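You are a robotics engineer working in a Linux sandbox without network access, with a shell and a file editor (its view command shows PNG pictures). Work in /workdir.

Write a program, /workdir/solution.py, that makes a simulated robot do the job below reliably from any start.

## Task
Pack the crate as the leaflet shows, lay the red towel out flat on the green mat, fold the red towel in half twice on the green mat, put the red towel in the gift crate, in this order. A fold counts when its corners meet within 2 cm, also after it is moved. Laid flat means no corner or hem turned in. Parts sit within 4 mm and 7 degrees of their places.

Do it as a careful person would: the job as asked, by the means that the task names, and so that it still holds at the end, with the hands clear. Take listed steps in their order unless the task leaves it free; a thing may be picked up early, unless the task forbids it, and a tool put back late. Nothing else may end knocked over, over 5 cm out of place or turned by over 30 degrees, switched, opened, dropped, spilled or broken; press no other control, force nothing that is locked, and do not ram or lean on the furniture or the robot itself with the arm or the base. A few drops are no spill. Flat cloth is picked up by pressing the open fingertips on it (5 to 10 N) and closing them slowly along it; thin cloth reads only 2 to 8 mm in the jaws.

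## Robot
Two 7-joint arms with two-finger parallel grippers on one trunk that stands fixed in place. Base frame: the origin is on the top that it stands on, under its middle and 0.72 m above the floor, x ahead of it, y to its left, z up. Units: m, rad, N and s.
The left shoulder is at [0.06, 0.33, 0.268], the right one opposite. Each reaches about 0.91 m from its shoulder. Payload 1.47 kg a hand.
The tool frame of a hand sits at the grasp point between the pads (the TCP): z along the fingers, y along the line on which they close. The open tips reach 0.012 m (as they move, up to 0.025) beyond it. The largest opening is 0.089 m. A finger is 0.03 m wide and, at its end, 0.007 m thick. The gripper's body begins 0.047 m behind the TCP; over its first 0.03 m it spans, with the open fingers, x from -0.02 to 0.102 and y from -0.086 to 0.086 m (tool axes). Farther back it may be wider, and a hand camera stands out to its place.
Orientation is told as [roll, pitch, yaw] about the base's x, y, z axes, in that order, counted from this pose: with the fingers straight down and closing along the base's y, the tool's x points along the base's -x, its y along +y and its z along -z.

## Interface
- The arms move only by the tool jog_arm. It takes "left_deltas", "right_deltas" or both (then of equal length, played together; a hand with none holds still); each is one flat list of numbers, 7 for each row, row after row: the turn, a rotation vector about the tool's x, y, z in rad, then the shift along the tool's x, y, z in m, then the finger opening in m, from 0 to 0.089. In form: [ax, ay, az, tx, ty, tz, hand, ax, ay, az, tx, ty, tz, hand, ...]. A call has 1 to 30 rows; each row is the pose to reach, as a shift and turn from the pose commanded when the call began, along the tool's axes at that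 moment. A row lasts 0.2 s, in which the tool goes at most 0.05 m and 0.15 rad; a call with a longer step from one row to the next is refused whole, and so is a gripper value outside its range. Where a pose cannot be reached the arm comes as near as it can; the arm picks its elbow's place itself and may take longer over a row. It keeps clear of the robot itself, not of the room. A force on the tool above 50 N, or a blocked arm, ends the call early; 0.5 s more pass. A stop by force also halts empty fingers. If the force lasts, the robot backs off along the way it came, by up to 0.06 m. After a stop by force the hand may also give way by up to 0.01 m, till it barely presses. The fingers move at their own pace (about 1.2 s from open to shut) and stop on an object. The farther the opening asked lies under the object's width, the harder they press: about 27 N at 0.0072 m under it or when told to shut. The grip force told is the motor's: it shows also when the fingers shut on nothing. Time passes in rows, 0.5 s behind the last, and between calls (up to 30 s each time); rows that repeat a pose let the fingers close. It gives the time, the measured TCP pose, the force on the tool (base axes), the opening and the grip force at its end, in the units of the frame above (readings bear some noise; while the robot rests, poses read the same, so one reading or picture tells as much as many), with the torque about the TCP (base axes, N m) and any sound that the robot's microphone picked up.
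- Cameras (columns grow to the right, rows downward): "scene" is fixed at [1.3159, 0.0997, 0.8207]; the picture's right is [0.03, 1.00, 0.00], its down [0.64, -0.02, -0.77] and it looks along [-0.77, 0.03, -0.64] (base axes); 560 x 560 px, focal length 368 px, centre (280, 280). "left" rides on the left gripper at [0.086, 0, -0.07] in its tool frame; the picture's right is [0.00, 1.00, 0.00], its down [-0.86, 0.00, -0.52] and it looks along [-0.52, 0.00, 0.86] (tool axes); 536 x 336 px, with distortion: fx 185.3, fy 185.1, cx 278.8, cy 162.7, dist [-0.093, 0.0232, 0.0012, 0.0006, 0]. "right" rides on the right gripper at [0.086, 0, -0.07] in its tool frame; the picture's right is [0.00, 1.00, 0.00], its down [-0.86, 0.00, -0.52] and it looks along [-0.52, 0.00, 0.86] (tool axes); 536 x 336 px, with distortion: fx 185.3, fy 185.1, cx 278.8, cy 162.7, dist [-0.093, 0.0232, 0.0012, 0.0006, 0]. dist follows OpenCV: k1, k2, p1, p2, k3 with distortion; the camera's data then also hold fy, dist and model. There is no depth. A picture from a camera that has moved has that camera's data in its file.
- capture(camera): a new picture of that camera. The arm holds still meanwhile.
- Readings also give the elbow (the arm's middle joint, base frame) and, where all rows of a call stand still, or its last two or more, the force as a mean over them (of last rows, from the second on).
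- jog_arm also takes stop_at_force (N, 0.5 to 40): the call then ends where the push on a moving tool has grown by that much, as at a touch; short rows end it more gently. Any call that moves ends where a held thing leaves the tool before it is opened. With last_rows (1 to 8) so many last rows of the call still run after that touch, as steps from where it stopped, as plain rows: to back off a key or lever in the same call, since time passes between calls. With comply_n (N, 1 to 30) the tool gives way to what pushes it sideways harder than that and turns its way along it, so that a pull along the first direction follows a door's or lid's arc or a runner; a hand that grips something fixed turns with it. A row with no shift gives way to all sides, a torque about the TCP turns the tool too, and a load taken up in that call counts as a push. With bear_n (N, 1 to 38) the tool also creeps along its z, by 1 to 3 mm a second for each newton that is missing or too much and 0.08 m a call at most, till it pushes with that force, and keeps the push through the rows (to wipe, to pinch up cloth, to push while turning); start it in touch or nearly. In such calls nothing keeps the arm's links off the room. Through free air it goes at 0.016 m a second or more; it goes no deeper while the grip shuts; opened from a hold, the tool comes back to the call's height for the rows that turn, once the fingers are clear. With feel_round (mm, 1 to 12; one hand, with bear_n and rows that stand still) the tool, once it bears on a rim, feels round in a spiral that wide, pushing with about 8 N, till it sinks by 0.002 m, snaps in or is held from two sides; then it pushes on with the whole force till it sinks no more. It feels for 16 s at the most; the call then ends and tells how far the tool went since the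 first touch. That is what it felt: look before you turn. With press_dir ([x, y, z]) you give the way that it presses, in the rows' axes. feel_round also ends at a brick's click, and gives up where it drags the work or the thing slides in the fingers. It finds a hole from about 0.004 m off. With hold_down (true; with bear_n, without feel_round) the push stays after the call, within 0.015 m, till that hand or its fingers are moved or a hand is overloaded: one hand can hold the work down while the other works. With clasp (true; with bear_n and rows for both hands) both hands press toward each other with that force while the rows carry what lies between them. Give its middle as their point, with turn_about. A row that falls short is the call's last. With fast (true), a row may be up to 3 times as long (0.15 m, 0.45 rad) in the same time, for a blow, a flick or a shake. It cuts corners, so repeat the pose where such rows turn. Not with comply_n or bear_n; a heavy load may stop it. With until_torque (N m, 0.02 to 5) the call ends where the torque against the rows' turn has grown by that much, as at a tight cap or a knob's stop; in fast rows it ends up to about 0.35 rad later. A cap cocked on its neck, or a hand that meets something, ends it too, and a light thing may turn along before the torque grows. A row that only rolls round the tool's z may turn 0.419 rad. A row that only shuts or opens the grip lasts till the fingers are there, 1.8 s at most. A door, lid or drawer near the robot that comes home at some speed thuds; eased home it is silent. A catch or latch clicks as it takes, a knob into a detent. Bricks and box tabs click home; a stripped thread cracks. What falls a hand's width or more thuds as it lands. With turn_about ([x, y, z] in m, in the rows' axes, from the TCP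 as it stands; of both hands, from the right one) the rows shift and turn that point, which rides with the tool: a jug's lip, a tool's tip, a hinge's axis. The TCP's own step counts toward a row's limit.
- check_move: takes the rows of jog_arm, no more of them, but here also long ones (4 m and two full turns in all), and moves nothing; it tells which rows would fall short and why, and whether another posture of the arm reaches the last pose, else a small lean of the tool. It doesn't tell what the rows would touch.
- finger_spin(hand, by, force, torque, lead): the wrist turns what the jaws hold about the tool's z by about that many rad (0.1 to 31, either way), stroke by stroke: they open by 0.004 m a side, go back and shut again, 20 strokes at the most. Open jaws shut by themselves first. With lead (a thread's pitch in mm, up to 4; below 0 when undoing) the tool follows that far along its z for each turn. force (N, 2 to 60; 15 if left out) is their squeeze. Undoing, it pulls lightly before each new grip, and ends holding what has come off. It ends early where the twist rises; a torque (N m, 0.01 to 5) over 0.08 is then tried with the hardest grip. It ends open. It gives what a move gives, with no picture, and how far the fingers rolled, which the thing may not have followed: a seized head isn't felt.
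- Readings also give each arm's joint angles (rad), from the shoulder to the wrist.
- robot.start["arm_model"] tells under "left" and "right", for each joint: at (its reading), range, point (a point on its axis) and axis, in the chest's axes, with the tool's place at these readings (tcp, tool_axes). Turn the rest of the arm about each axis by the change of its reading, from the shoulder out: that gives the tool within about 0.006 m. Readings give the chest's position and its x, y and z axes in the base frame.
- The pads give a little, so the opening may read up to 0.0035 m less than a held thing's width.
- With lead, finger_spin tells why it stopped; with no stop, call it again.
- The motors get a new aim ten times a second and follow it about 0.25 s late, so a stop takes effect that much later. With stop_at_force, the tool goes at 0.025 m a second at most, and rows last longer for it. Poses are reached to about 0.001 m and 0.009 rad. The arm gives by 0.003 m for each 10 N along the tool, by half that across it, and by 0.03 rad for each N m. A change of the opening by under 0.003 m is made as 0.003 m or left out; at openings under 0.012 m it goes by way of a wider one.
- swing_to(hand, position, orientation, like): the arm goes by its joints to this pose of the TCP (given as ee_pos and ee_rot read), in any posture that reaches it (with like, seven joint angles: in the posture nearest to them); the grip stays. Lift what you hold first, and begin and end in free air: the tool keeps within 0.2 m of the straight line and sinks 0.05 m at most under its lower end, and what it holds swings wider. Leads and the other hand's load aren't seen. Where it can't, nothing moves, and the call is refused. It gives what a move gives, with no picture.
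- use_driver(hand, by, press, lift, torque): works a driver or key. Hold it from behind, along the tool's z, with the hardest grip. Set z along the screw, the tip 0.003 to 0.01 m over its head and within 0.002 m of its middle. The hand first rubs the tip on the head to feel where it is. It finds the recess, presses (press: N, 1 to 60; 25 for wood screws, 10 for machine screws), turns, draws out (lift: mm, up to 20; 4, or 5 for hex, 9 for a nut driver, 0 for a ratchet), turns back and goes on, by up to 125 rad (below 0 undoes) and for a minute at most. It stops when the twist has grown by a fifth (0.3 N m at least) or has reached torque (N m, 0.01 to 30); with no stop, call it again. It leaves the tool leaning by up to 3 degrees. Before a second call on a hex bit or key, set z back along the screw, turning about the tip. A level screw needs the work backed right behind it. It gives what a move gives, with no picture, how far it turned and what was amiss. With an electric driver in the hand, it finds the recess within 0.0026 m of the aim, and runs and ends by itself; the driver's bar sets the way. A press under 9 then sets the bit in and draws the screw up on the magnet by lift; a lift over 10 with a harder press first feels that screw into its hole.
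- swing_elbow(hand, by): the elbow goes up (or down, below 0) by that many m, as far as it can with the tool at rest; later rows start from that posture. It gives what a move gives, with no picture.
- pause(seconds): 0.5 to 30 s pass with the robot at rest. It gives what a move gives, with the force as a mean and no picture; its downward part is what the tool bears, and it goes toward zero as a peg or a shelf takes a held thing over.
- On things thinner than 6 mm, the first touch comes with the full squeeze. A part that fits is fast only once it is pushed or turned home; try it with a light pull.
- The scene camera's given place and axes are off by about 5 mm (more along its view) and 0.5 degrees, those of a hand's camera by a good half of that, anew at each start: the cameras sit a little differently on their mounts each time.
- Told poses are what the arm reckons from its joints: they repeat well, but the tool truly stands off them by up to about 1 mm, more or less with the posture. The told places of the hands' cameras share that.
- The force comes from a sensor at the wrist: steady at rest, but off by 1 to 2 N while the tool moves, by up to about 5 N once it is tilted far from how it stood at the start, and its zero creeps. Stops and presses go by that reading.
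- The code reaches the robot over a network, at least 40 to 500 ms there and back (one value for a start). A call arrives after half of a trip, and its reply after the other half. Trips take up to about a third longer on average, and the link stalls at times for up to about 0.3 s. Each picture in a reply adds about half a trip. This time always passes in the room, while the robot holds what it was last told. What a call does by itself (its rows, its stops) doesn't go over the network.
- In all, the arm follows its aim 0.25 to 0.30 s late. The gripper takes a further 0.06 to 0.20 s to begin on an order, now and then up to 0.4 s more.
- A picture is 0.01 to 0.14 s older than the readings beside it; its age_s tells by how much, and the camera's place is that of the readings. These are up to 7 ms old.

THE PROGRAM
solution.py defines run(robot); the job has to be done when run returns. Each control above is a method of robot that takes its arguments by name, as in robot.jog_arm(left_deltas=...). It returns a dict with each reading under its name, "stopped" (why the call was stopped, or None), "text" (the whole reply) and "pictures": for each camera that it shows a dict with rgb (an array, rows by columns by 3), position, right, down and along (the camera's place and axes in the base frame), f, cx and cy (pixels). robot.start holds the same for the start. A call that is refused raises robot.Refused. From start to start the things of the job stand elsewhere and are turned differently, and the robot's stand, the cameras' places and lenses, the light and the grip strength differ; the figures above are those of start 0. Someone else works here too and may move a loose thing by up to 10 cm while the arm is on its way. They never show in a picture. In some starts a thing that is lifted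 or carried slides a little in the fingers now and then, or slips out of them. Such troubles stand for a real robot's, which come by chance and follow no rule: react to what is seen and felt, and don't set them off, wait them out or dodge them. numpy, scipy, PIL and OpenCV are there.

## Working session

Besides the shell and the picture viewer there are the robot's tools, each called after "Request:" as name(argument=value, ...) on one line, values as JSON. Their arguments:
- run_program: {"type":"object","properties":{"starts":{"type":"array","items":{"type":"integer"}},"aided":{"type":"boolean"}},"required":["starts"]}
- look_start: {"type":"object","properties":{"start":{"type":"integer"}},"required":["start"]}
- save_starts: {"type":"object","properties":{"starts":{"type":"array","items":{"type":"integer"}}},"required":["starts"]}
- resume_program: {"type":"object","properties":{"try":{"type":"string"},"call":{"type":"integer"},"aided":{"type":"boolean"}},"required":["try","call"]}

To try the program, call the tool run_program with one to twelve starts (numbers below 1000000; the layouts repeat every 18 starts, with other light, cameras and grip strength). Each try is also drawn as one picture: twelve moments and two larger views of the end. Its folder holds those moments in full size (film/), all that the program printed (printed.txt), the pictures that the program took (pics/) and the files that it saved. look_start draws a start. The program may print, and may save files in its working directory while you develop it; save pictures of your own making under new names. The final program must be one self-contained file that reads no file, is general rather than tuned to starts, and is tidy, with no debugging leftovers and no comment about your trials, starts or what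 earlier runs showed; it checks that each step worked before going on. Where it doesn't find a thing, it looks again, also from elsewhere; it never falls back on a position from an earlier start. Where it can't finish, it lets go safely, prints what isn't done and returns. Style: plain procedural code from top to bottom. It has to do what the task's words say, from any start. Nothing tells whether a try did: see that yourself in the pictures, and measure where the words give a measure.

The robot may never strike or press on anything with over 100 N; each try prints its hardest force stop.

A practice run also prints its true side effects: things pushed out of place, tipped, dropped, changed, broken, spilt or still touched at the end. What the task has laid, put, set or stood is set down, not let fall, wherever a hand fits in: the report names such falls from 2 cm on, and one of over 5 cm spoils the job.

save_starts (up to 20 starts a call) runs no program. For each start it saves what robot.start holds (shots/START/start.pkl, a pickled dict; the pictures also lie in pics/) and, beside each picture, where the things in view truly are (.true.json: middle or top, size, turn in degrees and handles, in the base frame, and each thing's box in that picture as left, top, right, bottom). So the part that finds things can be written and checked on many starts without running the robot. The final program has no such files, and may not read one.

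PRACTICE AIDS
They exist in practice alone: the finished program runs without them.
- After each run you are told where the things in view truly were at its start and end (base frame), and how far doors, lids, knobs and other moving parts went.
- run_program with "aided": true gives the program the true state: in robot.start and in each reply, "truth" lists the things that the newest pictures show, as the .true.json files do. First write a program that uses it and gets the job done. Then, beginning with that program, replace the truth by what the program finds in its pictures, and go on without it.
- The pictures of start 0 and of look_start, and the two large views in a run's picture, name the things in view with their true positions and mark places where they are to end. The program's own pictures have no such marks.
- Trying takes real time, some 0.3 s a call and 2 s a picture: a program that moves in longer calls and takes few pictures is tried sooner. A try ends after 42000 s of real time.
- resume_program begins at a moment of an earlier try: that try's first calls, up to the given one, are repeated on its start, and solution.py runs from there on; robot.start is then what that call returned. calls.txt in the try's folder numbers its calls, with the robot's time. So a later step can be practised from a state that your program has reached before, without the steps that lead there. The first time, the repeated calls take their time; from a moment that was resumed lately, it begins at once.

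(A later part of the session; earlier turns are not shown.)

```bash
cd /workdir; sed -n 306,606p src/e_towel.py; cat src/f_fold.py src/g_run.py
```

```text
ROUNDS = 40
CORNERS = np.array([[1, -1], [-1, -1], [1, 1], [-1, 1]])    # near left, near right, far left, far right
FLAT_GAP = 0.0105    # what a flat corner may seem to lack; those that were held keep a slight curl
HANGING_END = 0.44   # the height at which the right hand takes the end of the hanging towel


def base_in_way():
    """Whether the left arm's base stands right by the mat; else the mat's far side is hard to reach."""
    return distance_of("left", state["mat"]) < 0.45


def hanging_place(z):
    return on_mat(-0.15, 0.02, z) if base_in_way() else on_mat(0.08, -0.1, z)


def pointing(hand):
    """The way that a hand points when it holds the towel in the air."""
    return bearing_of(hand, hanging_place(0)) - (hand == "left") * (1.0 if base_in_way() else 0.35)


def level_hand(hand, lean=1.4):
    return tool_axes(pointing(hand) + np.pi, lean * along(pointing(hand)))


def hanging_tips(picture, top):
    """The towel's points that seem to hang farthest from top, taken to lie in the upright plane under it."""
    eye = camera(picture)[0]
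    across = np.cross(UP, unit(at_height(top - eye, 0)))
    plane = (top + np.arange(-0.2, 0.2, MAP_CELL)[:, None] * across
             - np.arange(0, 0.65, MAP_CELL)[:, None, None] * UP)
    cloth = cloth_on(picture, plane)
    if cloth.sum() < 200 or plane[cloth][:, 2].max() < eye[2] - 0.05:
        return []
    apart = np.linalg.norm(plane - top, axis=-1) * cloth
    tips = (apart == ndimage.maximum_filter(apart, 11)) & (apart > apart.max() - 0.05)
    return list(plane[tips][np.argsort(-apart[tips])])


def matched_point(pictures, seen):
    """Moves a point along the last picture's line of sight to where all show the same pattern round it."""
    eye = camera(pictures[-1])[0]
    offsets = grid((0, 0), 0.04, MAP_CELL).reshape(-1, 3)
    patch = seen + offsets[:, :1] * np.cross(UP, unit(seen - eye)) + offsets[:, 1:2] * UP
    scales = np.arange(0.45, 1.55, 0.01)
    patches = eye + scales[:, None, None] * (patch - eye)
    reds = [sample(cv2.GaussianBlur(coloured(picture, "red") * 1.0, (0, 0), 2.5), project(picture, patches))
            for picture in pictures]
    weights = np.exp(-(offsets ** 2).sum(1) / (2 * 0.016 ** 2))
    unlike = sum((red - reds[-1]) ** 2 @ weights for red in reds[:-1])
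    return eye + scales[np.argmin(unlike)] * (seen - eye)


def lowest_corner():
    """Lowers the hanging towel till its end is in front of the right hand, and finds that corner."""
    ahead, aside = along(pointing("right")), along(pointing("right") + np.pi / 2)
    view = hanging_place(HANGING_END) - 0.17 * ahead
    travel("right", view, level_hand("right"), 0.0, OPEN)
    for _ in range(4):
        tips = hanging_tips(look("right"), pose("left")[0])
        down = min(tips[0][2] - HANGING_END if tips else 0.12, aim("left")[0][2] - HANGING_END - 0.2)
        if down < 0.025:
            break
        carry({"left": (aim("left")[0] - down * UP, aim("left")[1])}, step=0.015)
    top, pictures = pose("left")[0], []
    for side in (-0.05, 0.05, 0.0):
        move("right", view + side * aside)
        pictures.append(look("right"))
    tips = hanging_tips(pictures[-1], top)
    if not tips:
        raise Trouble("the towel does not hang from the hand")
    return max((matched_point(pictures, tip) for tip in tips), key=lambda tip: norm(tip - top))


def take_lowest():
    """Takes the lowest corner of the towel that the left hand holds up; gives the length between."""
    for deeper in (0.0, 0.012, 0.024):
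        state["now"] = state["robot"].pause(seconds=2.0)
        tip = lowest_corner()
        length = norm(pose("left")[0] - tip)
        note("lowest", mm(tip), length, corners())
        if length < 0.28:
            raise Trouble("the towel hangs in a bunch")
        grip = tip + 0.012 * UP + deeper * along(pointing("right"))
        lean = np.interp(grip[2], [0.33, 0.41, 0.5], [1.1, 1.4, 1.6])     # keeps the wrist above the leaflet
        before = grip - 0.09 * along(pointing("right"))
        move("right", before, level_hand("right", lean))
        move("right", grip, step=0.02)
        shut_on_cloth("right")
        if holds_cloth("right"):
            return length
        move("right", before, width=OPEN)
    raise Trouble("the hanging corner was missed")


def pinch_corner(hand, tip, inward):
    """Takes a corner by its two hems. The left camera looks away from its base, the right one at the cloth."""
    facing = inward * np.sign(inward @ (tip - SHOULDER[hand])) if hand == "left" else inward
    pinch(hand, tip + TIP_DEPTH * inward, facing, 0.075, above=0.07)


def take_free_corner(cells, cloth, picture):
    """The left hand takes the point of the outline that is most like a corner lying alone on the mat."""
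    pictures, middle = [picture, towel_map(0.12)[2]], cells[cloth].mean(0)

    def doubt(corner):
        tip, inward, misfit = corner
        return (height_at(tip + 0.012 * inward, pictures) + 0.07 * misfit - 0.1 * norm(tip - middle)
                + 0.01 * times_tried(tip))

    free = [corner for corner in right_angles(cells, cloth) if can_pinch("left", corner[0] + TIP_DEPTH * corner[1])]
    if not free:
        inner = cells[cv2.erode(cloth.astype(np.uint8), disc(5)) > 0]
        nearest = min(inner, key=lambda cell: norm(cell - on_mat(0, 0.05)))
        free = [(nearest, unit(middle - on_mat(0, 0.05)), 1.0)]
    tip, inward, _ = min(free, key=doubt)
    state["tried"].append(tip)
    pinch_corner("left", tip, inward)


def lay_down(right, direction, length, drop, last=0.0):
    """Trails the towel, which hangs down by drop, toward the robot, till right is only last away.

    One that is not laid out in full lands farther off, so that its lower hem is still drawn smooth.
    """
    back = np.cross(direction, UP)
    path = (drop, drop + 0.1, 0.03), (drop, drop, 0.02), (0.05, 0.065, 0.02)
    if last:
        path = (drop + 0.055, drop + 0.1, 0.03), (drop + 0.055, drop, 0.02), (0.2, 0.17, 0.02), (last, 0.16, 0.02)
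    for far, z, step in path:
        hold_out(at_height(right + far * back, z), direction, length, step)
    room = (0.198 - mat_place(right + last * back)[0]) / (direction @ way(1, 0))     # short of the crate
    hold_out(at_height(right + last * back, 0.038), direction, min(length, room), 0.012)
    note("laid", corners())


def lay_by_diagonal(view):
    """Hangs the towel up by a corner, takes the lowest one too, and lays it down doubled between them.

    The right hand keeps its corner.
    """
    start, end, slant = (-0.22, -0.07), (-0.22, -0.11), unit(way(1, -0.15))
    if base_in_way():
        start, end, slant = (-0.28, -0.07), (-0.125, -0.22), way(0.64, 0.77)
    take_free_corner(*view)
    travel("left", hanging_place(0.87), level_hand("left", 1.55), 0.5)
    length = take_lowest()
    hold_out(on_mat(*start, 0.38), slant, max(length - 0.07, 0.25), facings=(-slant, slant))
    lay_down(on_mat(*end), slant, tighten() - 0.022, 0.22)
    let_go(["left"], 0.05)
    back_off("left")


def arms_clear(right, left):
    """Whether the right hand gets to its place without coming under the left arm."""
    return beside(right, SHOULDER["left"], left) > 0.15 and bearing_of("left", left) > bearing_of("left", right)


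def open_hem(cells, cloth, picture):
    """The ends, right and left, of the best long hem that no other layer covers, and the way across it."""
    flowers, corners_seen = flowers_on(cells, cloth, picture), right_angles(cells, cloth)
    ends = {hand: [end for end in corners_seen if can_pinch(hand, end[0] + TIP_DEPTH * end[1])
                   and times_tried(end[0]) < 2] for hand in HANDS}
    if holds_cloth("right"):
        held = at_height(aim("right")[0], cells[0, 0, 2])
        ends["right"] = [end for end in ends["right"] if norm(end[0] - held) > 0.1]
        ends["right"].append((held, unit(cells[cloth].mean(0) - held), None))
    best, least = None, 0.5
    for right, left in product(ends["right"], ends["left"]):
        length, hem = norm(left[0] - right[0]), unit(left[0] - right[0])
        if 0.29 < length < 0.41 and min(right[1] @ hem, -left[1] @ hem) > 0.3 and arms_clear(right[0], left[0]):
            across = np.cross(UP, hem) * np.sign(np.cross(hem, right[1] + left[1])[2])
            share = row_share(flowers, right[0], left[0], across)
            far = ((right[0] + left[0]) / 2 - on_mat(0, 0)) @ way(-0.5, 0.87)
            doubt = 0.7 * (1 - share) + left[2] + (right[2] or 0.13) + 1.5 * max(0, 0.375 - length) - 0.8 * far
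            note("pair", mm(right[0]), mm(left[0]), round(share, 2), round(doubt, 2)) if share > 0.5 else 0
            if share > 0.65 and doubt < least:
                best, least = (right, left, across), doubt
    return best


def flat_hem(right, left):
    """Whether a hem lies at its full length between two clean corners."""
    return (norm(left[0] - right[0]) > TOWEL[0] - 0.016 and max(left[2], right[2] or 1.0) < 0.15
            and abs(left[1] @ right[1]) < 0.4)


def lay_by_hem(right, left, across):
    """Hangs the towel up by a long hem and lays it down, which leaves the other long hem flat and free.

    Taken by such a flat hem, it is laid in its place on the mat; else askew, where both hands reach.
    """
    length, hem, flat = norm(left[0] - right[0]), unit(left[0] - right[0]), flat_hem(right, left)
    note("hem", mm(right[0]), mm(left[0]), flat)
    state["tried"] += [left[0]]
    if holds_cloth("right") and right[2]:
        let_go(["right"])
    for hand, (tip, inward, misfit), side in (("left", left, -1), ("right", right, 1)):
        if flat:
            pinch(hand, tip + 0.017 * side * hem + 0.014 * across, side * hem, 0.04)
        elif misfit:
            pinch_corner(hand, tip, inward)
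    carry({hand: raised(hand, *aim(hand), 0.2) for hand in HANDS})
    state["tried"] = []
    if flat:
        hold_out(on_mat(-0.19, -0.02, 0.36), way(0.93, 0.37), length - 0.048)
        length = tighten(0.005) - 0.001
        lay_down(on_mat(-0.008 - length / 2, -0.077), way(1, 0.012), length, 0.258)
    else:
        hold_out(on_mat(-0.2, -0.06, 0.43), way(0.75, 0.66), length - 0.05)
        end, slant = ((-0.1, -0.215), 0.4) if base_in_way() else ((-0.175, -0.195), 0.0)
        lay_down(on_mat(*end), unit(way(1, slant)), tighten() - 0.01, 0.255, 0.09)
    let_go(width=0.05)
    back_off("left")
    stand_by("right")


def fingertips_on(hand, spot, facing):
    """The pose in which the shut fingers just touch the mat at a spot."""
    axes = reaching(hand, at_height(spot, 0.03), facing)
    lowest = 0.007 * abs(axes[2, 1]) + 0.015 * abs(axes[2, 0])
    return at_height(spot, MAT_TOP + lowest) - tip_length(0) * axes[:, 2], axes


def smooth_corners(cells, cloth, gaps):
    """Strokes the corners that are amiss outward with the shut fingers, and pats them down."""
    middle, (out, far), _ = frame_of(cells, cloth)
    far_edge = np.percentile((cells[cloth] - middle) @ far, 98.5) + 0.004
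    for side, end in CORNERS[gaps > 0.85 * FLAT_GAP]:
        corner = middle + side * (TOWEL[0] / 2 - 0.008) * out + (far_edge - (end < 0) * TOWEL[1]) * far
        hand = "right" if side < 0 and (end < 0 or not base_in_way()) else "left"
        inward = -unit(end * far + 0.3 * side * out)
        while distance_of(hand, corner) < 0.09:
            corner = corner + 0.002 * inward
        place, axes = fingertips_on(hand, corner, far)
        approach(hand, place + 0.13 * inward + 0.06 * UP, axes, 0.0)
        move(hand, place + 0.11 * inward + 0.005 * UP, step=0.015)
        move(hand, place + 0.008 * inward + 0.004 * UP, step=0.01)
        descend(hand, place[2] - 0.008, 3.0, step=0.001)
        note("smoothed", hand, mm(corner), corners())
        move(hand, aim(hand)[0] - 0.06 * axes[:, 2])
        back_off(hand)
        if hand == "right":
            stand_by(hand)


def corner_gaps(cells, cloth):
    """How much is missing from each corner of the towel's outline or, at a near one, from its width."""
    middle, axes, sides = frame_of(cells, cloth)
    gaps = []
    for signs in CORNERS:
        out = signs * ((cells[cloth] - middle) @ axes.T) - sides / 2
        width = np.clip(1 - abs(out[:, 0] + 0.028) / 0.02, 0, 1).sum() * MAP_CELL ** 2 / 0.02
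        out = out[(out > -0.06).all(1)]
        gap = (out.max(0).sum() - out.sum(1).max()) / 2 ** 0.5 if len(out) else 1.0
        gaps.append(max(gap, (signs[1] < 0) * (TOWEL[1] - width)))
    return np.array(gaps)


def spread_out(cells, cloth, short):
    """Whether the towel lies on the mat as a rectangle that lacks no more than short of its length and width."""
    middle, _, sides = frame_of(cells, cloth)
    full = cloth.sum() * MAP_CELL ** 2 / sides.prod()
    beyond = (np.abs(mat_place(cells[cloth])) - np.array(MAT_SIZE) / 2).max()
    if full > 0.9: note("spread", mm(middle), sides, round(full, 3), corner_gaps(cells, cloth), round(beyond, 4))
    return (sides > TOWEL - short).all() and full > 0.95 and beyond < 0.018


def lay_out():
    """Goes on spreading the towel till it lies flat on the mat; gives its map."""
    smoothed, lays, troubles = 0, 0, []
    for number in range(ROUNDS):
        try:
            if number - 1 in troubles:
                put_down()
            held = holds_cloth("right")
            view = cells, cloth, _ = towel_map(0.03 if held else 0.0)
            if not held and spread_out(cells, cloth, np.array([0.02, 0.04])):
                gaps = np.where(CORNERS[:, 0] > 0, *(corner_gaps(*towel_map(aside)[:2]) for aside in (0.16, -0.16)))
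                note("gaps", gaps)
                if spread_out(cells, cloth, 0.016) and gaps.max() < FLAT_GAP + 0.0016 * smoothed:
                    return view
                if smoothed < 2:
                    smoothed += 1
                    smooth_corners(cells, cloth, gaps)
                    continue
            smoothed, lays, hem = 0, lays + 1, open_hem(*view)
            if hem and (lays < 5 or flat_hem(*hem[:2])):
                lay_by_hem(*hem)
            elif held:
                put_down()
            else:
                lays = 0
                lay_by_diagonal(view)
        except Trouble as trouble:
            note("TROUBLE", trouble, corners())
            troubles.append(number)
            if len(troubles) > 5:
                raise
            print("Once more:", trouble)
    raise Trouble("the towel could not be laid flat")
# ---------------------------------------------------------------- folding it and putting it away

def fold_once(cells, cloth, picture):
    """Lifts the towel by the ends of its middle row, so that the halves hang together, and trails them down."""
    middle, axes, sides = frame_of(cells, cloth)
    flowers = (flowers_on(cells, cloth, picture) - middle) @ axes.T
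    for hand, side in zip(HANDS, (1, -1)):
        end = np.array([side * (sides[0] / 2 - 0.018), 0.0])
        row = flowers[(abs(flowers - end) < (0.06, 0.013)).all(1), 1]
        end[1] = row.mean() if len(row) else 0.0
        pinch(hand, middle + end @ axes, axes[0], 0.05)
    direction, forth = unit(way(1, 0.06)), unit(way(0.06, -1))
    half = norm(held_at("left") - held_at("right")) / 2 * direction
    for far, z, leans, step in (
            (0.12, 0.14, (-0.3, -0.45), 0.03), (0.17, 0.19, (-0.5, -0.65), 0.03), (0.175, 0.16, (-0.5, -0.65), 0.03),
            (0.11, 0.115, (-0.3, -0.5), 0.015), (0.035, 0.04, (0.2, -0.2), 0.02), (0.0, 0.036, (0.4, -0.1), 0.006)):
        centre = on_mat(-0.018, -0.035, z) - far * forth
        carry({hand: (place, reaching(hand, place, direction, lean * forth))
               for hand, place, lean in zip(HANDS, (centre + half, centre - half), leans)}, step)
        if z > 0.18:
            state["now"] = state["robot"].pause(seconds=1.5)
    note("ONCE", corners())


def fold_again():
    """The left hand takes its end of the first fold round to the other end, which turns that half over.

    It goes a little farther, which lifts the new fold off the mat, so that a finger can get at it.
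    """
    left, right = (at_height(aim(hand)[0], 0) for hand in HANDS)
    right = right + 0.004 * unit(right - left)
    centre, half = (left + right) / 2, (left - right) / 2
    let_go(["right"], 0.028)
    stand_by("right")
    park("right")
    for angle, z, lean in ((0.25, 0.075, 0.15), (0.6, 0.075, 0.0), (1.0, 0.07, 0.0), (1.4, 0.06, 0.2),
                           (1.8, 0.056, 0.4), (2.2, 0.056, 0.5), (2.6, 0.056, 0.5), (2.9, 0.056, 0.5),
                           (np.pi + 0.03, 0.056, 0.5)):
        place = centre + np.cos(angle) * half + 0.95 * np.sin(angle) * np.cross(half, UP) + z * UP
        facing = turn(-angle * UP) @ unit(half)
        axes = reaching("left", place, facing, lean * np.cross(UP, facing))
        carry({"left": (place, axes)}, 0.016 if angle < 2.7 else 0.008)
    let_go(["left"], 0.02)


def check_fold(cells, cloth, most):
    """The frame of the folded towel. Corners that do not meet make its outline too large."""
    frame = _, _, sides = frame_of(cells, cloth)
    excess = sides - TOWEL / 2
    note("FOLD", mm(frame[0]), excess, round(cloth.sum() * MAP_CELL ** 2 / sides.prod(), 3), corner_gaps(cells, cloth), rel())
    if (excess > most).any() or excess.min() < -0.015:
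        raise Trouble("the corners of the folded towel do not meet")
    return frame


def open_corner(cells, cloth, picture):
    """The folded towel's outermost corner, and where the flowers lie from it along the towel's axes."""
    axes = frame_of(cells, cloth)[1]
    corner = cells[cloth][np.argmax(cells[cloth] @ axes.T @ (-1, 0.35))]
    return corner, (flowers_on(cells, cloth, picture) - corner) @ axes.T


def top_slide(before, after):
    """How far the top layer's flowers have slid from the outermost corner, and how well they then match."""
    before, after = before[(abs(before) < (0.14, 0.122)).all(1)] @ (1, 1j), after @ (1, 1j)

    def match(guess):
        moved = before * np.exp(1j * guess[2]) + complex(*guess[:2])
        return np.exp(-(abs(moved[:, None] - after).min(1, initial=1.0) / 0.006) ** 2).mean()

    best = max(product(np.arange(-0.008, 0.025, 0.002), np.arange(-0.016, 0.037, 0.002),
                       np.arange(-0.12, 0.13, 0.02)), key=lambda guess: match(guess) - 0.5 * norm(guess[:2]))
    return np.array(best[:2]), match(best)


def draw_top(spot, facing, shift):
    """Draws the folded towel's top layer along by shift, with the shut fingers set lightly on a spot."""
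    place, axes = fingertips_on("left", spot, facing)
    travel("left", place + 0.032 * UP, axes, 0.1, 0.0)
    descend("left", place[2], 1.0, step=0.001)
    move("left", aim("left")[0] + shift, step=0.003)
    rise("left", 0.1)


def clamp_fold():
    """Takes all four layers at the middle of the last fold: one finger pins them, the other turns the fold up.

    A fold that lies too flat for that is lifted by drawing at the top layer. Gives the flowers as they lay before.
    """
    flowers = None
    for number, bite in enumerate((0.02, 0.02, 0.018, 0.021, 0.017, 0.034)):
        view = towel_map(-0.1)
        middle, (out, far), sides = check_fold(*view[:2], (0.013, 0.01))
        flowers = open_corner(*view)[1] if flowers is None else flowers
        edge = middle + sides[0] / 2 * out
        travel("left", *viewpoint(at_height(edge, 0.2) + 0.05 * far, heading(-far), 0.1), 0.1, OPEN)
        cells = grid(edge, 0.1, MAP_CELL) + (MAT_TOP + 0.006) * UP
        band = (np.abs((cells - edge) @ np.c_[out, far]) < (0.016, 0.025)).all(-1)
        edge = edge + (cloth_on(look("left"), cells)[band].mean() - 0.5) * 0.032 * out
        note("edge", mm(edge), bite)
        gather("left", edge + (0.004 - bite / 2) * out, far, bite + 0.008, toward=-out)
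        caught = opening("left")
        if 0.0035 < caught < 0.0065 or (number > 2 and caught > 0.0028):
            return flowers
        let_go(["left"], 0.03)
        if caught < 0.003 and number < 3:
            draw_top(middle + 0.015 * far, far, -0.006 * out)
    raise Trouble("the folded towel was not caught by all its layers")


def crate_view():
    return drawn_in("left", *viewpoint(at_height(shifted(state["crate"], 0, BAY_Y), 0.23), heading(way(0, -1)), 0.4))


def bay_map():
    """A grid round the large compartment, the towel's part of it and the picture."""
    state["asked"]["left"] = OPEN
    look_at_crate(crate_view)
    cells, picture = grid(shifted(state["crate"], 0, BAY_Y), 0.2, MAP_CELL) + (FLOOR + 0.006) * UP, look("left")
    picture["free"] &= ~coloured(picture, "wood")
    return cells, cloth_on(picture, cells), picture


def in_bay(cells, reach):
    """Which cells lie within that reach, along and across, of the large compartment's middle."""
    middle, axes = level_frame(shifted(state["crate"], 0, BAY_Y))
    return (np.abs((cells - middle) @ axes)[..., :2] < reach).all(-1)


def stow():
    """Draws the folded towel by its last fold over the crate's wall into the large compartment."""
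    look_at_crate(crate_view)
    flowers = clamp_fold()
    for x, z, lean, step in ((0.295, 0.06, 0.1, 0.015), (0.185, 0.095, 0.25, 0.02), (0.065, 0.095, 0.25, 0.015),
                             (-0.025, 0.08, 0.25, 0.012), (-0.072, 0.06, 0.1, 0.01), (-0.089, 0.046, 0.0, 0.008)):
        place, yaw = at_height(shifted(state["crate"], x, BAY_Y), z), state["crate"][2]
        carry({"left": (place, reaching("left", place, along(yaw + np.pi / 2), lean * along(yaw)))}, step)
        note("SEE", x, look("left") and rel(), opening("left"))
    let_go(["left"], 0.036)
    square_up(flowers)


def square_up(flowers):
    """Checks the towel in the crate. A top layer that has slid, or shows a pleat, is drawn back."""
    for draws in range(4):
        view = cells, cloth, _ = bay_map()
        if not cloth.any() or in_bay(cells[cloth], (0.122, 0.1)).mean() < 0.99:
            raise Trouble("the towel does not lie in the crate")
        axes = check_fold(cells, cloth, (0.014, 0.016))[1]      # from so near, the thick folds look wider
        corner, flowers_now = open_corner(*view)
        slide, match = top_slide(flowers, flowers_now)
        note("slide", mm(corner), slide, round(match, 2))
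        if match < (0.75 if draws else 0.87):
            slide = np.array([max(slide[0], 0.014), slide[1]])
        elif norm(slide) < 0.0115 + 0.001 * draws:
            return
        if draws < 3:
            draw_top(corner + (slide + (0.055, -0.05)) @ axes, axes[1], -slide @ axes)
    raise Trouble("the corners of the towel no longer meet")


def take_back():
    """Fetches a towel that lies badly in the crate back onto the mat."""
    for span in (0.05, 0.07, 0.07):
        cells, cloth, _ = bay_map()
        inner = cells[(cv2.erode(cloth.astype(np.uint8), disc(8)) > 0) & in_bay(cells, (0.07, 0.06))]
        if not len(inner):
            return
        middle = inner[np.argmin(np.linalg.norm(inner - inner.mean(0), axis=1))]
        gather("left", middle, along(state["crate"][2] + np.pi / 2), span)
        if holds_cloth("left"):
            drag_out("left")
            return
    raise Trouble("the towel could not be taken out of the crate again")
# ---------------------------------------------------------------- the job

ATTEMPTS = 6


def put_towel_away():
    for attempt in range(ATTEMPTS):
        try:
            if attempt:
                put_down()
                take_back()
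            view = lay_out()
            note("FLAT", corners())
            fold_once(*view)
            fold_again()
            stow()
            note("STOWED")
            return
        except (Trouble, state["robot"].Refused) as trouble:
            note("TROUBLE", trouble, corners())
            print("With the towel:", trouble)
    raise Trouble("the towel did not come to lie folded in the crate")


def withdraw():
    """Sets down what the hands still hold, opens them and takes them out of the way."""
    for hand in HANDS[::-1]:
        try:
            if grip_force(hand) > 5:
                descend(hand, 0.04, 3.0)
                set_fingers(hand, min(opening(hand) + 0.025, OPEN))
            rise(hand, CARRY_HEIGHT)
            clear_away(hand)
        except (Trouble, state["robot"].Refused) as trouble:
            print(f"The {hand} hand stays where it is: {trouble}.")


def run(robot):
    state.update(robot=robot, now=robot.start, aim={}, asked=dict.fromkeys(HANDS, OPEN),
                 mount={hand: np.zeros(6) for hand in HANDS}, gains={hand: np.ones(3) for hand in HANDS},
                 places={}, feet={}, tried=[], chance=np.random.default_rng(0))
    undone = "packing the crate, and spreading, folding and packing the towel"
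    try:
        pack_crate(survey(robot.start))
        note("PACKED")
        undone = "spreading, folding and packing the towel"
        put_towel_away()
    except (Trouble, robot.Refused) as trouble:
        print(f"Not done: {undone} ({trouble}).")
    withdraw()
```

```bash
cd /workdir; for s in 1049 1054; do echo == $s; grep -n "TROUBLE" -B6 runs/149_start$s/log.txt | cut -c1-330 | head -40; done
```

```text
== 1049
92-73 jog_a t=154.4 (4) l n=1 p=[0.4752, 0.5143, 0.3833] r=[-0.003, -0.002, 1.477] F=[0.1, -0.7, 0.1] T=[0.0, 0.01, 0.03] w=0.0027 g=18.4 q=[2.4, 0.07, -2.84, 1.67, 0.02, 1.53, -2.1]  
93-74 jog_a t=155.5 (4) l n=1 p=[0.4757, 0.5242, 0.3824] r=[-0.003, -0.002, 1.477] F=[-0.1, -1.4, 0.1] T=[0.03, -0.01, 0.02] w=0.0027 g=18.4 q=[2.39, 0.06, -2.84, 1.66, 0.02, 1.53, -2.12]  
94-75 jog_a t=156.6 (4) l n=1 p=[0.477, 0.534, 0.3828] r=[-0.003, -0.002, 1.477] F=[-0.1, -1.6, 0.0] T=[-0.01, -0.01, 0.03] w=0.0027 g=18.3 q=[2.37, 0.04, -2.83, 1.64, 0.01, 1.54, -2.13]  
95-# taut 0.417 ('(-95,179,216) (-285,-78,374) (-213,52,179) (-21,241,361)', 0.23, 0.4)
96-76 jog_a t=157.8 (5) l n=3 p=[0.4772, 0.5217, 0.3619] r=[-0.003, -0.004, 1.477] F=[0.2, -0.5, -0.6] T=[-0.06, 0.03, 0.02] w=0.0027 g=18.5 q=[2.37, 0.07, -2.81, 1.73, 0.02, 1.47, -2.11]  ['right hand out of reach, approached as far as the arm can: row 1 (row 1: joint 1 at its end (1 is at the shoulder); short by 0.018 m and 0.
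97-76 jog_a t=157.8 (5) r n=3 p=[0.4367, 0.1156, 0.3796] r=[0.088, 0.153, -1.67] F=[0.0, 0.8, 0.1] T=[-0.03, -0.01, -0.03] w=0.002 g=27.0 q=[3.06, -0.67, -1.64, 1.31, -0.73, 1.56, -0.19]  ['right hand out of reach, approached as far as the arm can: row 1 (row 1: joint 1 at its end (1 is at the shoulder); short by 0.018 m and 0.0
98:# TROUBLE the towel could not be carried on ('(-94,162,190) (-288,-78,370) (-200,20,165) (-30,231,340)', 0.21, 0.395)
--
490-349 jog_a t=762.2 (7) r n=6 p=[0.4829, 0.2297, 0.041] r=[0.0, 0.449, -1.033] F=[-0.2, 0.2, 0.2] T=[-0.05, -0.03, -0.01] w=0.0475 g=0.1 q=[0.48, 1.02, 0.52, 1.24, 0.0, 0.84, -1.36] {'stop_at_force': 3.0} ["stopped in row 6 (right hand): the force on the tool changed by as much as was asked; the commanded pose now lies on the 
491-350 jog_a t=765.5 (12) r n=11 p=[0.4851, 0.2314, 0.0403] r=[0.007, 0.443, -1.033] F=[-0.9, 0.7, 6.3] T=[-0.51, -0.36, 0.0] w=0.0125 g=0.1 q=[0.49, 1.03, 0.51, 1.23, -0.0, 0.84, -1.35] {'bear_n': 6.5, 'press_dir': [np.float64(-0.43496553411123157), np.float64(3.207468942518974e-17), np.float64(0.9004471023526762)]} 
492-351 jog_a t=766.7 (4) r n=1 p=[0.4836, 0.2306, 0.0423] r=[0.0, 0.455, -1.035] F=[-0.6, 0.5, 0.0] T=[-0.05, -0.06, -0.02] w=0.0125 g=0.0 q=[0.48, 1.03, 0.52, 1.23, 0.0, 0.84, -1.36]  
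493-352 jog_a t=768.2 (5) r n=1 p=[0.4839, 0.2304, 0.042] r=[-0.002, 0.457, -1.035] F=[-0.6, 0.3, -0.2] T=[-0.04, -0.06, -0.02] w=0.0 g=22.1 q=[0.48, 1.03, 0.52, 1.23, 0.01, 0.84, -1.36]  
494-353 jog_a t=769.5 (4) r n=1 p=[0.4836, 0.2297, 0.0517] r=[-0.002, 0.457, -1.037] F=[-0.3, 0.2, 0.0] T=[-0.03, -0.04, -0.01] w=0.0 g=22.6 q=[0.48, 1.01, 0.53, 1.24, 0.01, 0.86, -1.36]  
495-# gathered right (-222,43,2) 0.0 22.6
496:# TROUBLE the right hand did not get hold of the towel ('(118,128,1) (-251,57,-2) (-199,-152,1) (180,-84,2)', 0.82, 0.034)
== 1054
241-174 jog_a t=341.2 (2) l n=1 p=[0.4174, 0.4176, 0.0418] r=[0.0, 0.0, -3.037] F=[-0.1, -0.4, -0.8] T=[0.06, -0.01, 0.01] w=0.0017 g=28.0 q=[-0.16, 0.05, -0.08, 2.62, 0.01, 0.47, -0.14]  
242-# gathered left (-55,124,2) 0.0017 28.0
243-175 jog_a t=343.2 (7) l n=6 p=[0.4172, 0.4172, 0.1994] r=[0.0, 0.0, -3.037] F=[-0.2, -0.4, -1.0] T=[0.07, -0.02, 0.0] w=0.0017 g=27.8 q=[-0.17, -0.31, -0.07, 2.44, -0.03, 1.01, -0.11]  
244-175 jog_a t=343.2 (7) r n=6 p=[0.2238, 0.1246, 0.2] r=[-0.005, -0.004, -1.667] F=[0.1, 0.4, 0.0] T=[-0.05, 0.0, -0.02] w=0.0019 g=19.3 q=[0.57, 0.1, 0.67, 2.03, -0.06, 1.04, -0.2]  
245-176 jog_a t=345.9 (12) l n=10 p=[0.37, 0.4975, 0.4325] r=[-0.004, 0.0, -2.389] F=[-0.1, -0.1, -0.8] T=[0.03, -0.01, 0.01] w=0.0 g=23.0 q=[-0.34, -0.36, -0.11, 1.81, -0.04, 1.7, 0.3]  ['stopped in row 10 (left hand): the held thing left the tool; the commanded pose is now the measured one']
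246-176 jog_a t=345.9 (12) r n=10 p=[0.3864, 0.1801, 0.4307] r=[0.314, 0.152, -0.998] F=[0.2, -0.1, 0.5] T=[-0.01, 0.06, -0.01] w=0.0019 g=19.0 q=[0.49, 0.24, 0.63, 1.32, -0.17, 1.28, -1.02]  ['stopped in row 10 (left hand): the held thing left the tool; the commanded pose is now the measured one']
247:# TROUBLE the towel could not be carried on ('(-217,-58,386) (-370,-85,135) (-290,-147,8) (-247,-128,248)', 0.22, 0.43)
```

```bash
cd /workdir; for s in 1047 1048 1050 1053 1056 1060 1105; do echo == $s; grep -h "^# .*\(FOLD\|slide\|STOWED\)" runs/149_start$s/log.txt | cut -c1-260 ; done; cat dev/t6.py
```

```text
== 1047
# FOLD (-126,16,0) [0.0009 0.0009] 0.994 [0.1359 0.136  0.0045 0.0026] ('(-219,76,1) (-4,-5,2) (-10,-3,6) (-8,1,11)', 13, 0.024)
# FOLD (396,68,0) [ 0.0018 -0.0026] 0.999 [0.1389 0.1405 0.0044 0.0007] ('(302,137,3) (-1,-1,4) (-4,0,12) (-2,-1,15)', 12, 0.023)
# slide (299,137,8) [ 0.    -0.002] 0.97
# STOWED
== 1048
# FOLD (-128,14,0) [ 0.0013 -0.0006] 0.995 [0.1373 0.138  0.0038 0.0036] ('(-219,78,1) (-4,-4,3) (-7,-7,2) (-11,-1,10)', 15, 0.024)
# FOLD (397,66,0) [ 0.0022 -0.0019] 0.999 [0.1387 0.1386 0.002  0.002 ] ('(300,131,3) (-1,-1,7) (-2,-4,8) (-3,0,13)', 10, 0.024)
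# slide (298,130,8) [0. 0.] 0.94
# STOWED
== 1050
# FOLD (-124,17,0) [ 0.0003 -0.0002] 0.992 [0.137  0.1364 0.0037 0.0025] ('(-218,77,1) (0,-1,3) (-14,-3,5) (-10,0,11)', 15, 0.024)
# FOLD (396,66,0) [ 0.0032 -0.0026] 1.0 [0.1396 0.1404 0.0042 0.0029] ('(303,134,3) (0,0,5) (-7,0,9) (-4,0,13)', 11, 0.025)
# slide (297,133,8) [ 0.    -0.002] 0.95
# STOWED
== 1053
# FOLD (-124,17,0) [ 0.003  -0.0015] 0.982 [0.1377 0.1409 0.0022 0.0071] ('(-218,80,1) (-3,-8,2) (-2,-6,4) (-10,-4,6)', 12, 0.02)
# FOLD (396,63,0) [ 0.0035 -0.0012] 0.998 [0.1366 0.1395 0.0024 0.0013] ('(297,125,3) (0,-4,5) (0,-3,8) (-3,-3,14)', 12, 0.023)
# slide (293,124,8) [0.008 0.   ] 0.95
# STOWED
== 1056
# FOLD (-126,14,0) [0.0007 0.0011] 0.993 [0.1369 0.1358 0.0035 0.0014] ('(-219,77,1) (1,-1,3) (-11,0,7) (-8,1,13)', 14, 0.024)
# FOLD (397,68,0) [ 0.0033 -0.0019] 0.999 [0.1382 0.1403 0.0044 0.0006] ('(306,139,3) (1,-1,5) (-7,0,12) (-6,-1,15)', 13, 0.025)
# slide (298,138,8) [ 0.    -0.002] 0.93
# STOWED
== 1060
# FOLD (-125,14,0) [ 0.0008 -0.0005] 0.996 [0.1373 0.1378 0.004  0.0059] ('(-218,77,1) (-3,-3,2) (-13,-6,3) (-8,-6,14)', 16, 0.024)
# FOLD (396,66,0) [ 0.0023 -0.0028] 0.999 [0.1396 0.14   0.0032 0.0018] ('(303,138,3) (-1,0,5) (-6,-3,8) (-2,-8,18)', 17, 0.024)
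# slide (299,134,8) [ 0.    -0.004] 0.95
# STOWED
== 1105
# FOLD (-128,16,0) [ 0.0008 -0.0002] 0.997 [0.137  0.137  0.0029 0.0078] ('(-222,75,1) (1,1,3) (-14,-9,4) (-5,-2,14)', 18, 0.026)
# FOLD (398,79,0) [ 0.0027 -0.0008] 0.997 [0.1393 0.1365 0.0027 0.0038] ('(310,154,3) (0,0,5) (-7,-5,6) (-3,-4,17)', 15, 0.03)
# slide (305,152,8) [-0.006 -0.01 ] 0.95
# FOLD (402,83,0) [ 0.0006 -0.0008] 0.996 [0.1385 0.1369 0.0037 0.003 ] ('(315,158,3) (-1,0,5) (-7,-3,6) (-1,0,17)', 14, 0.03)
# slide (310,156,8) [-0.006 -0.006] 0.95
# STOWED
from off import *
rows=[]
for run in sys.argv[1:]:
    N=noted(run,r'^# map',1); ims=[]; last=None
    for l,call,fs in N:
        C=np.array([[int(x) for x in m] for m in re.findall(r'\((-?\d+),(-?\d+),(-?\d+)\)',l)])
        if last is not None and call-last<=4: last=call; continue
        last=call
        p=load(fs[-1]); hu,hv=0.27,0.24; u=np.linspace(hu,-hu,260); v=np.linspace(hv,-hv,231)
        P=on_mat(0,0,0.002)+u[None,:,None]*way(1,0)+v[:,None,None]*way(0,1); uv=project(p,P).astype(np.float32)
        im=cv2.remap(cv2.imread(fs[-1]),uv[...,0],uv[...,1],cv2.INTER_CUBIC)
        for c in C: cv2.circle(im,(int((hu-c[0]/1e3)/2/hu*260),int((hv-c[1]/1e3)/2/hv*231)),3,(255,0,0),-1)
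        cv2.putText(im,f'{run[-4:]} {call}',(3,14),0,0.5,(0,0,0),2); ims.append(im)
    ims+=[ims[0]*0]*(-len(ims)%6)
    rows+=[np.hstack(ims[i:i+6]) for i in range(0,len(ims),6)]
cv2.imwrite('/workdir/viz/a.png',np.vstack(rows))
```

```bash
cd /workdir/dev; python t6.py 149_start1049 149_start1052 149_start1057 149_start1059; python -c "
import cv2; print(cv2.imread('/workdir/viz/a.png').shape)"
```

```text
(1848, 1560, 3)
```

View /workdir/viz/a.png

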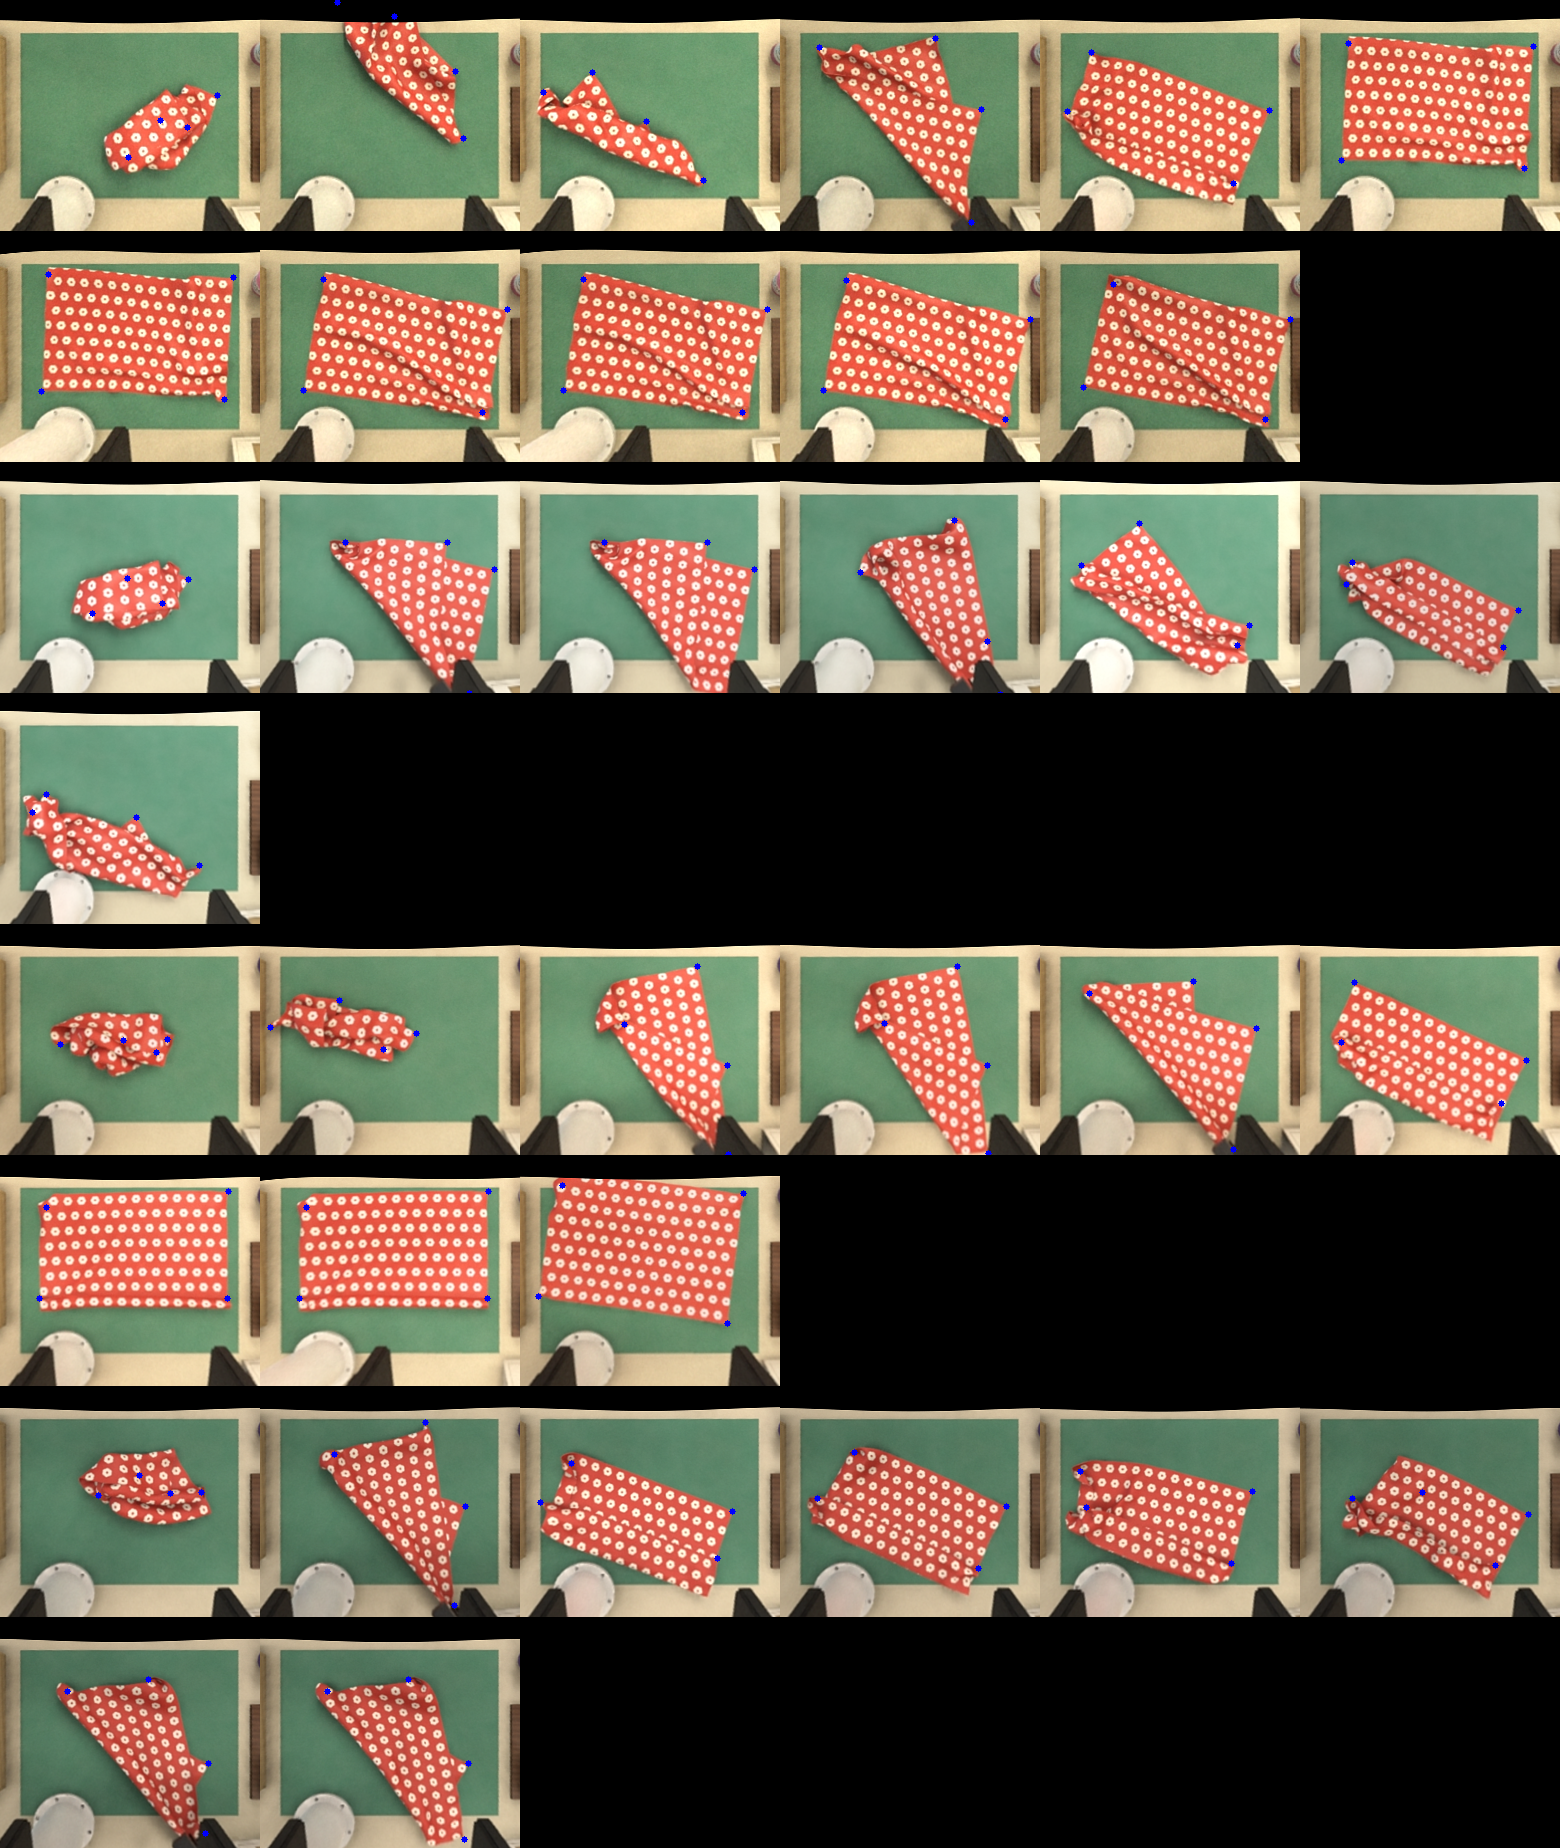

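```bash
cd /workdir; for n in 136 137 138 139 140 141 142 143 144 145 146 147 148; do python dev/t20.py $n 2>/dev/null | cut -c1-200; done; cat dev/t20.py
```

```text
140:1013 D 356.O 402.O [T:the towel does not han] D 381.. D 363h. 389..! s s FLAT
140:1022 D 345.O 352.U 378.. 378.. 390..! D 360h. 399.O! s s s FLAT
140:1023 D 385.. 390.O 397..! FLAT
140:1024 D 343.O 378.O D 332.O 380.. 381..! FLAT
140:1028 D 369.O 364.U 380.O 347.U 363.O 343.U 359.O 346.U 362.O 350.U 358..
140:1029 D 348.O 384..! s FLAT
140:1030 D 368.O 392..! FLAT
141:1013 D 374hU s 401..! D 356O. D s 372.. 388..! s s D s 385.O 395..!
141:1026 D 376h. 394..! D 376h. s 388..! D 366h. 398..! FLAT
141:1028 D s 363.O s 363UU D s 335.O s 369.O [T:the towel could not be] [T:a hand would come too ] 295U. s D s D [T:a hand would come too ] 318.O
141:1033 D [T:the towel hangs in a b] D [T:the towel hangs in a b] D [T:the towel hangs in a b] D [T:the towel hangs in a b] D 395UO D s D 372OO
141:1034 D 355h. 389..! FLAT [T:the corners of the tow] [T:the left hand cannot r] [T:the towel could not be] [T:the left hand cannot r] [T:the towel could not be] [T:the left hand cannot r]
141:1035 D 345hU 392.O! FLAT [T:the corners of the tow] [T:the left hand cannot r] [T:the towel could not be] [T:the left hand cannot r]
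141:1036 D [T:a hand would come too ] 306UO [T:a hand would come too ] D 379hU 396..! FLAT
141:1039 D s 349.U 392..! s s D s D 370h. 396..! s FLAT
141:1040 D 366h. 392..! FLAT
141:1069 D s s D [T:the hanging corner was] D [T:the hanging corner was] s D s D
148:1044 D 354h. 390.. 392..! FLAT
148:1046 D 387h. 394..! FLAT
148:1047 D 349h. 391..! FLAT
148:1048 D 383.. 397.O 389.. 394..! s s FLAT
148:1049 D 369h. 384.O D 330.O D 325.U 381..
148:1050 D 355.O 389..! FLAT
148:1052 D 319hU 375.. [T:the left hand did not ] 376.. 395.. D 359.O 393O. D 381OO
148:1053 D 385hU 366OO [T:the right hand did not] 395UO D 379.. 395..! FLAT
148:1054 D 366.. [T:the right hand cannot ] 367.O 381U. 400O. D 393h. 391.. 383.. 390.. D 371h. 399..!
148:1056 D 368h. 400O.! FLAT [T:the corners of the tow] D 326.. 396..!
148:1105 D 349.O 339.U [T:the right hand did not] 370OO 344.U [T:the right hand did not] D 363.O 344.. 360.O
import glob,re,os,numpy as np
def pts(l): return np.array([[int(x) for x in m] for m in re.findall(r'\((-?\d+),(-?\d+),(-?\d+)\)',l)])
import sys
seen=set()
for d in sorted(glob.glob('/workdir/runs/%s_start*'%(sys.argv[1] if len(sys.argv)>1 else '1[2-4][0-9]'))):
    if not os.path.exists(d+'/log.txt'): continue
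    out=[];prev='-';C=None
    for l in open(d+'/log.txt'):
        if l.startswith('# map'): C=pts(l)
        elif l.startswith('# lowest'): 
            if not out or out[-1]!='D': out.append('D')
        elif l.startswith('# FLAT'): out.append('FLAT')
        elif l.startswith('# smoothed'): out.append('s')
        elif l.startswith('# TROUBLE') and out: out.append('[T:'+l[10:32]+']') if out[-1][:10]!='[T:'+l[10:17] else 0
        elif l.startswith('# hem') and C is not None and len(C)==4:
            E=pts(l); s='%d'%np.linalg.norm(E[0]-E[1])
            for e in E:
                c=C[np.argmin(np.linalg.norm(C[:,:2]-e[:2],axis=1))]; o=np.linalg.norm(c[:2]-e[:2])
                s+='.' if o<12 and c[2]<12 else 'h' if e[1]==-220 else 'U' if c[2]<5 else 'O'
            out.append(s+('!' if 'True' in l else ''))
    if out: print(os.path.basename(d).replace('_start',':'),' '.join(out))
```

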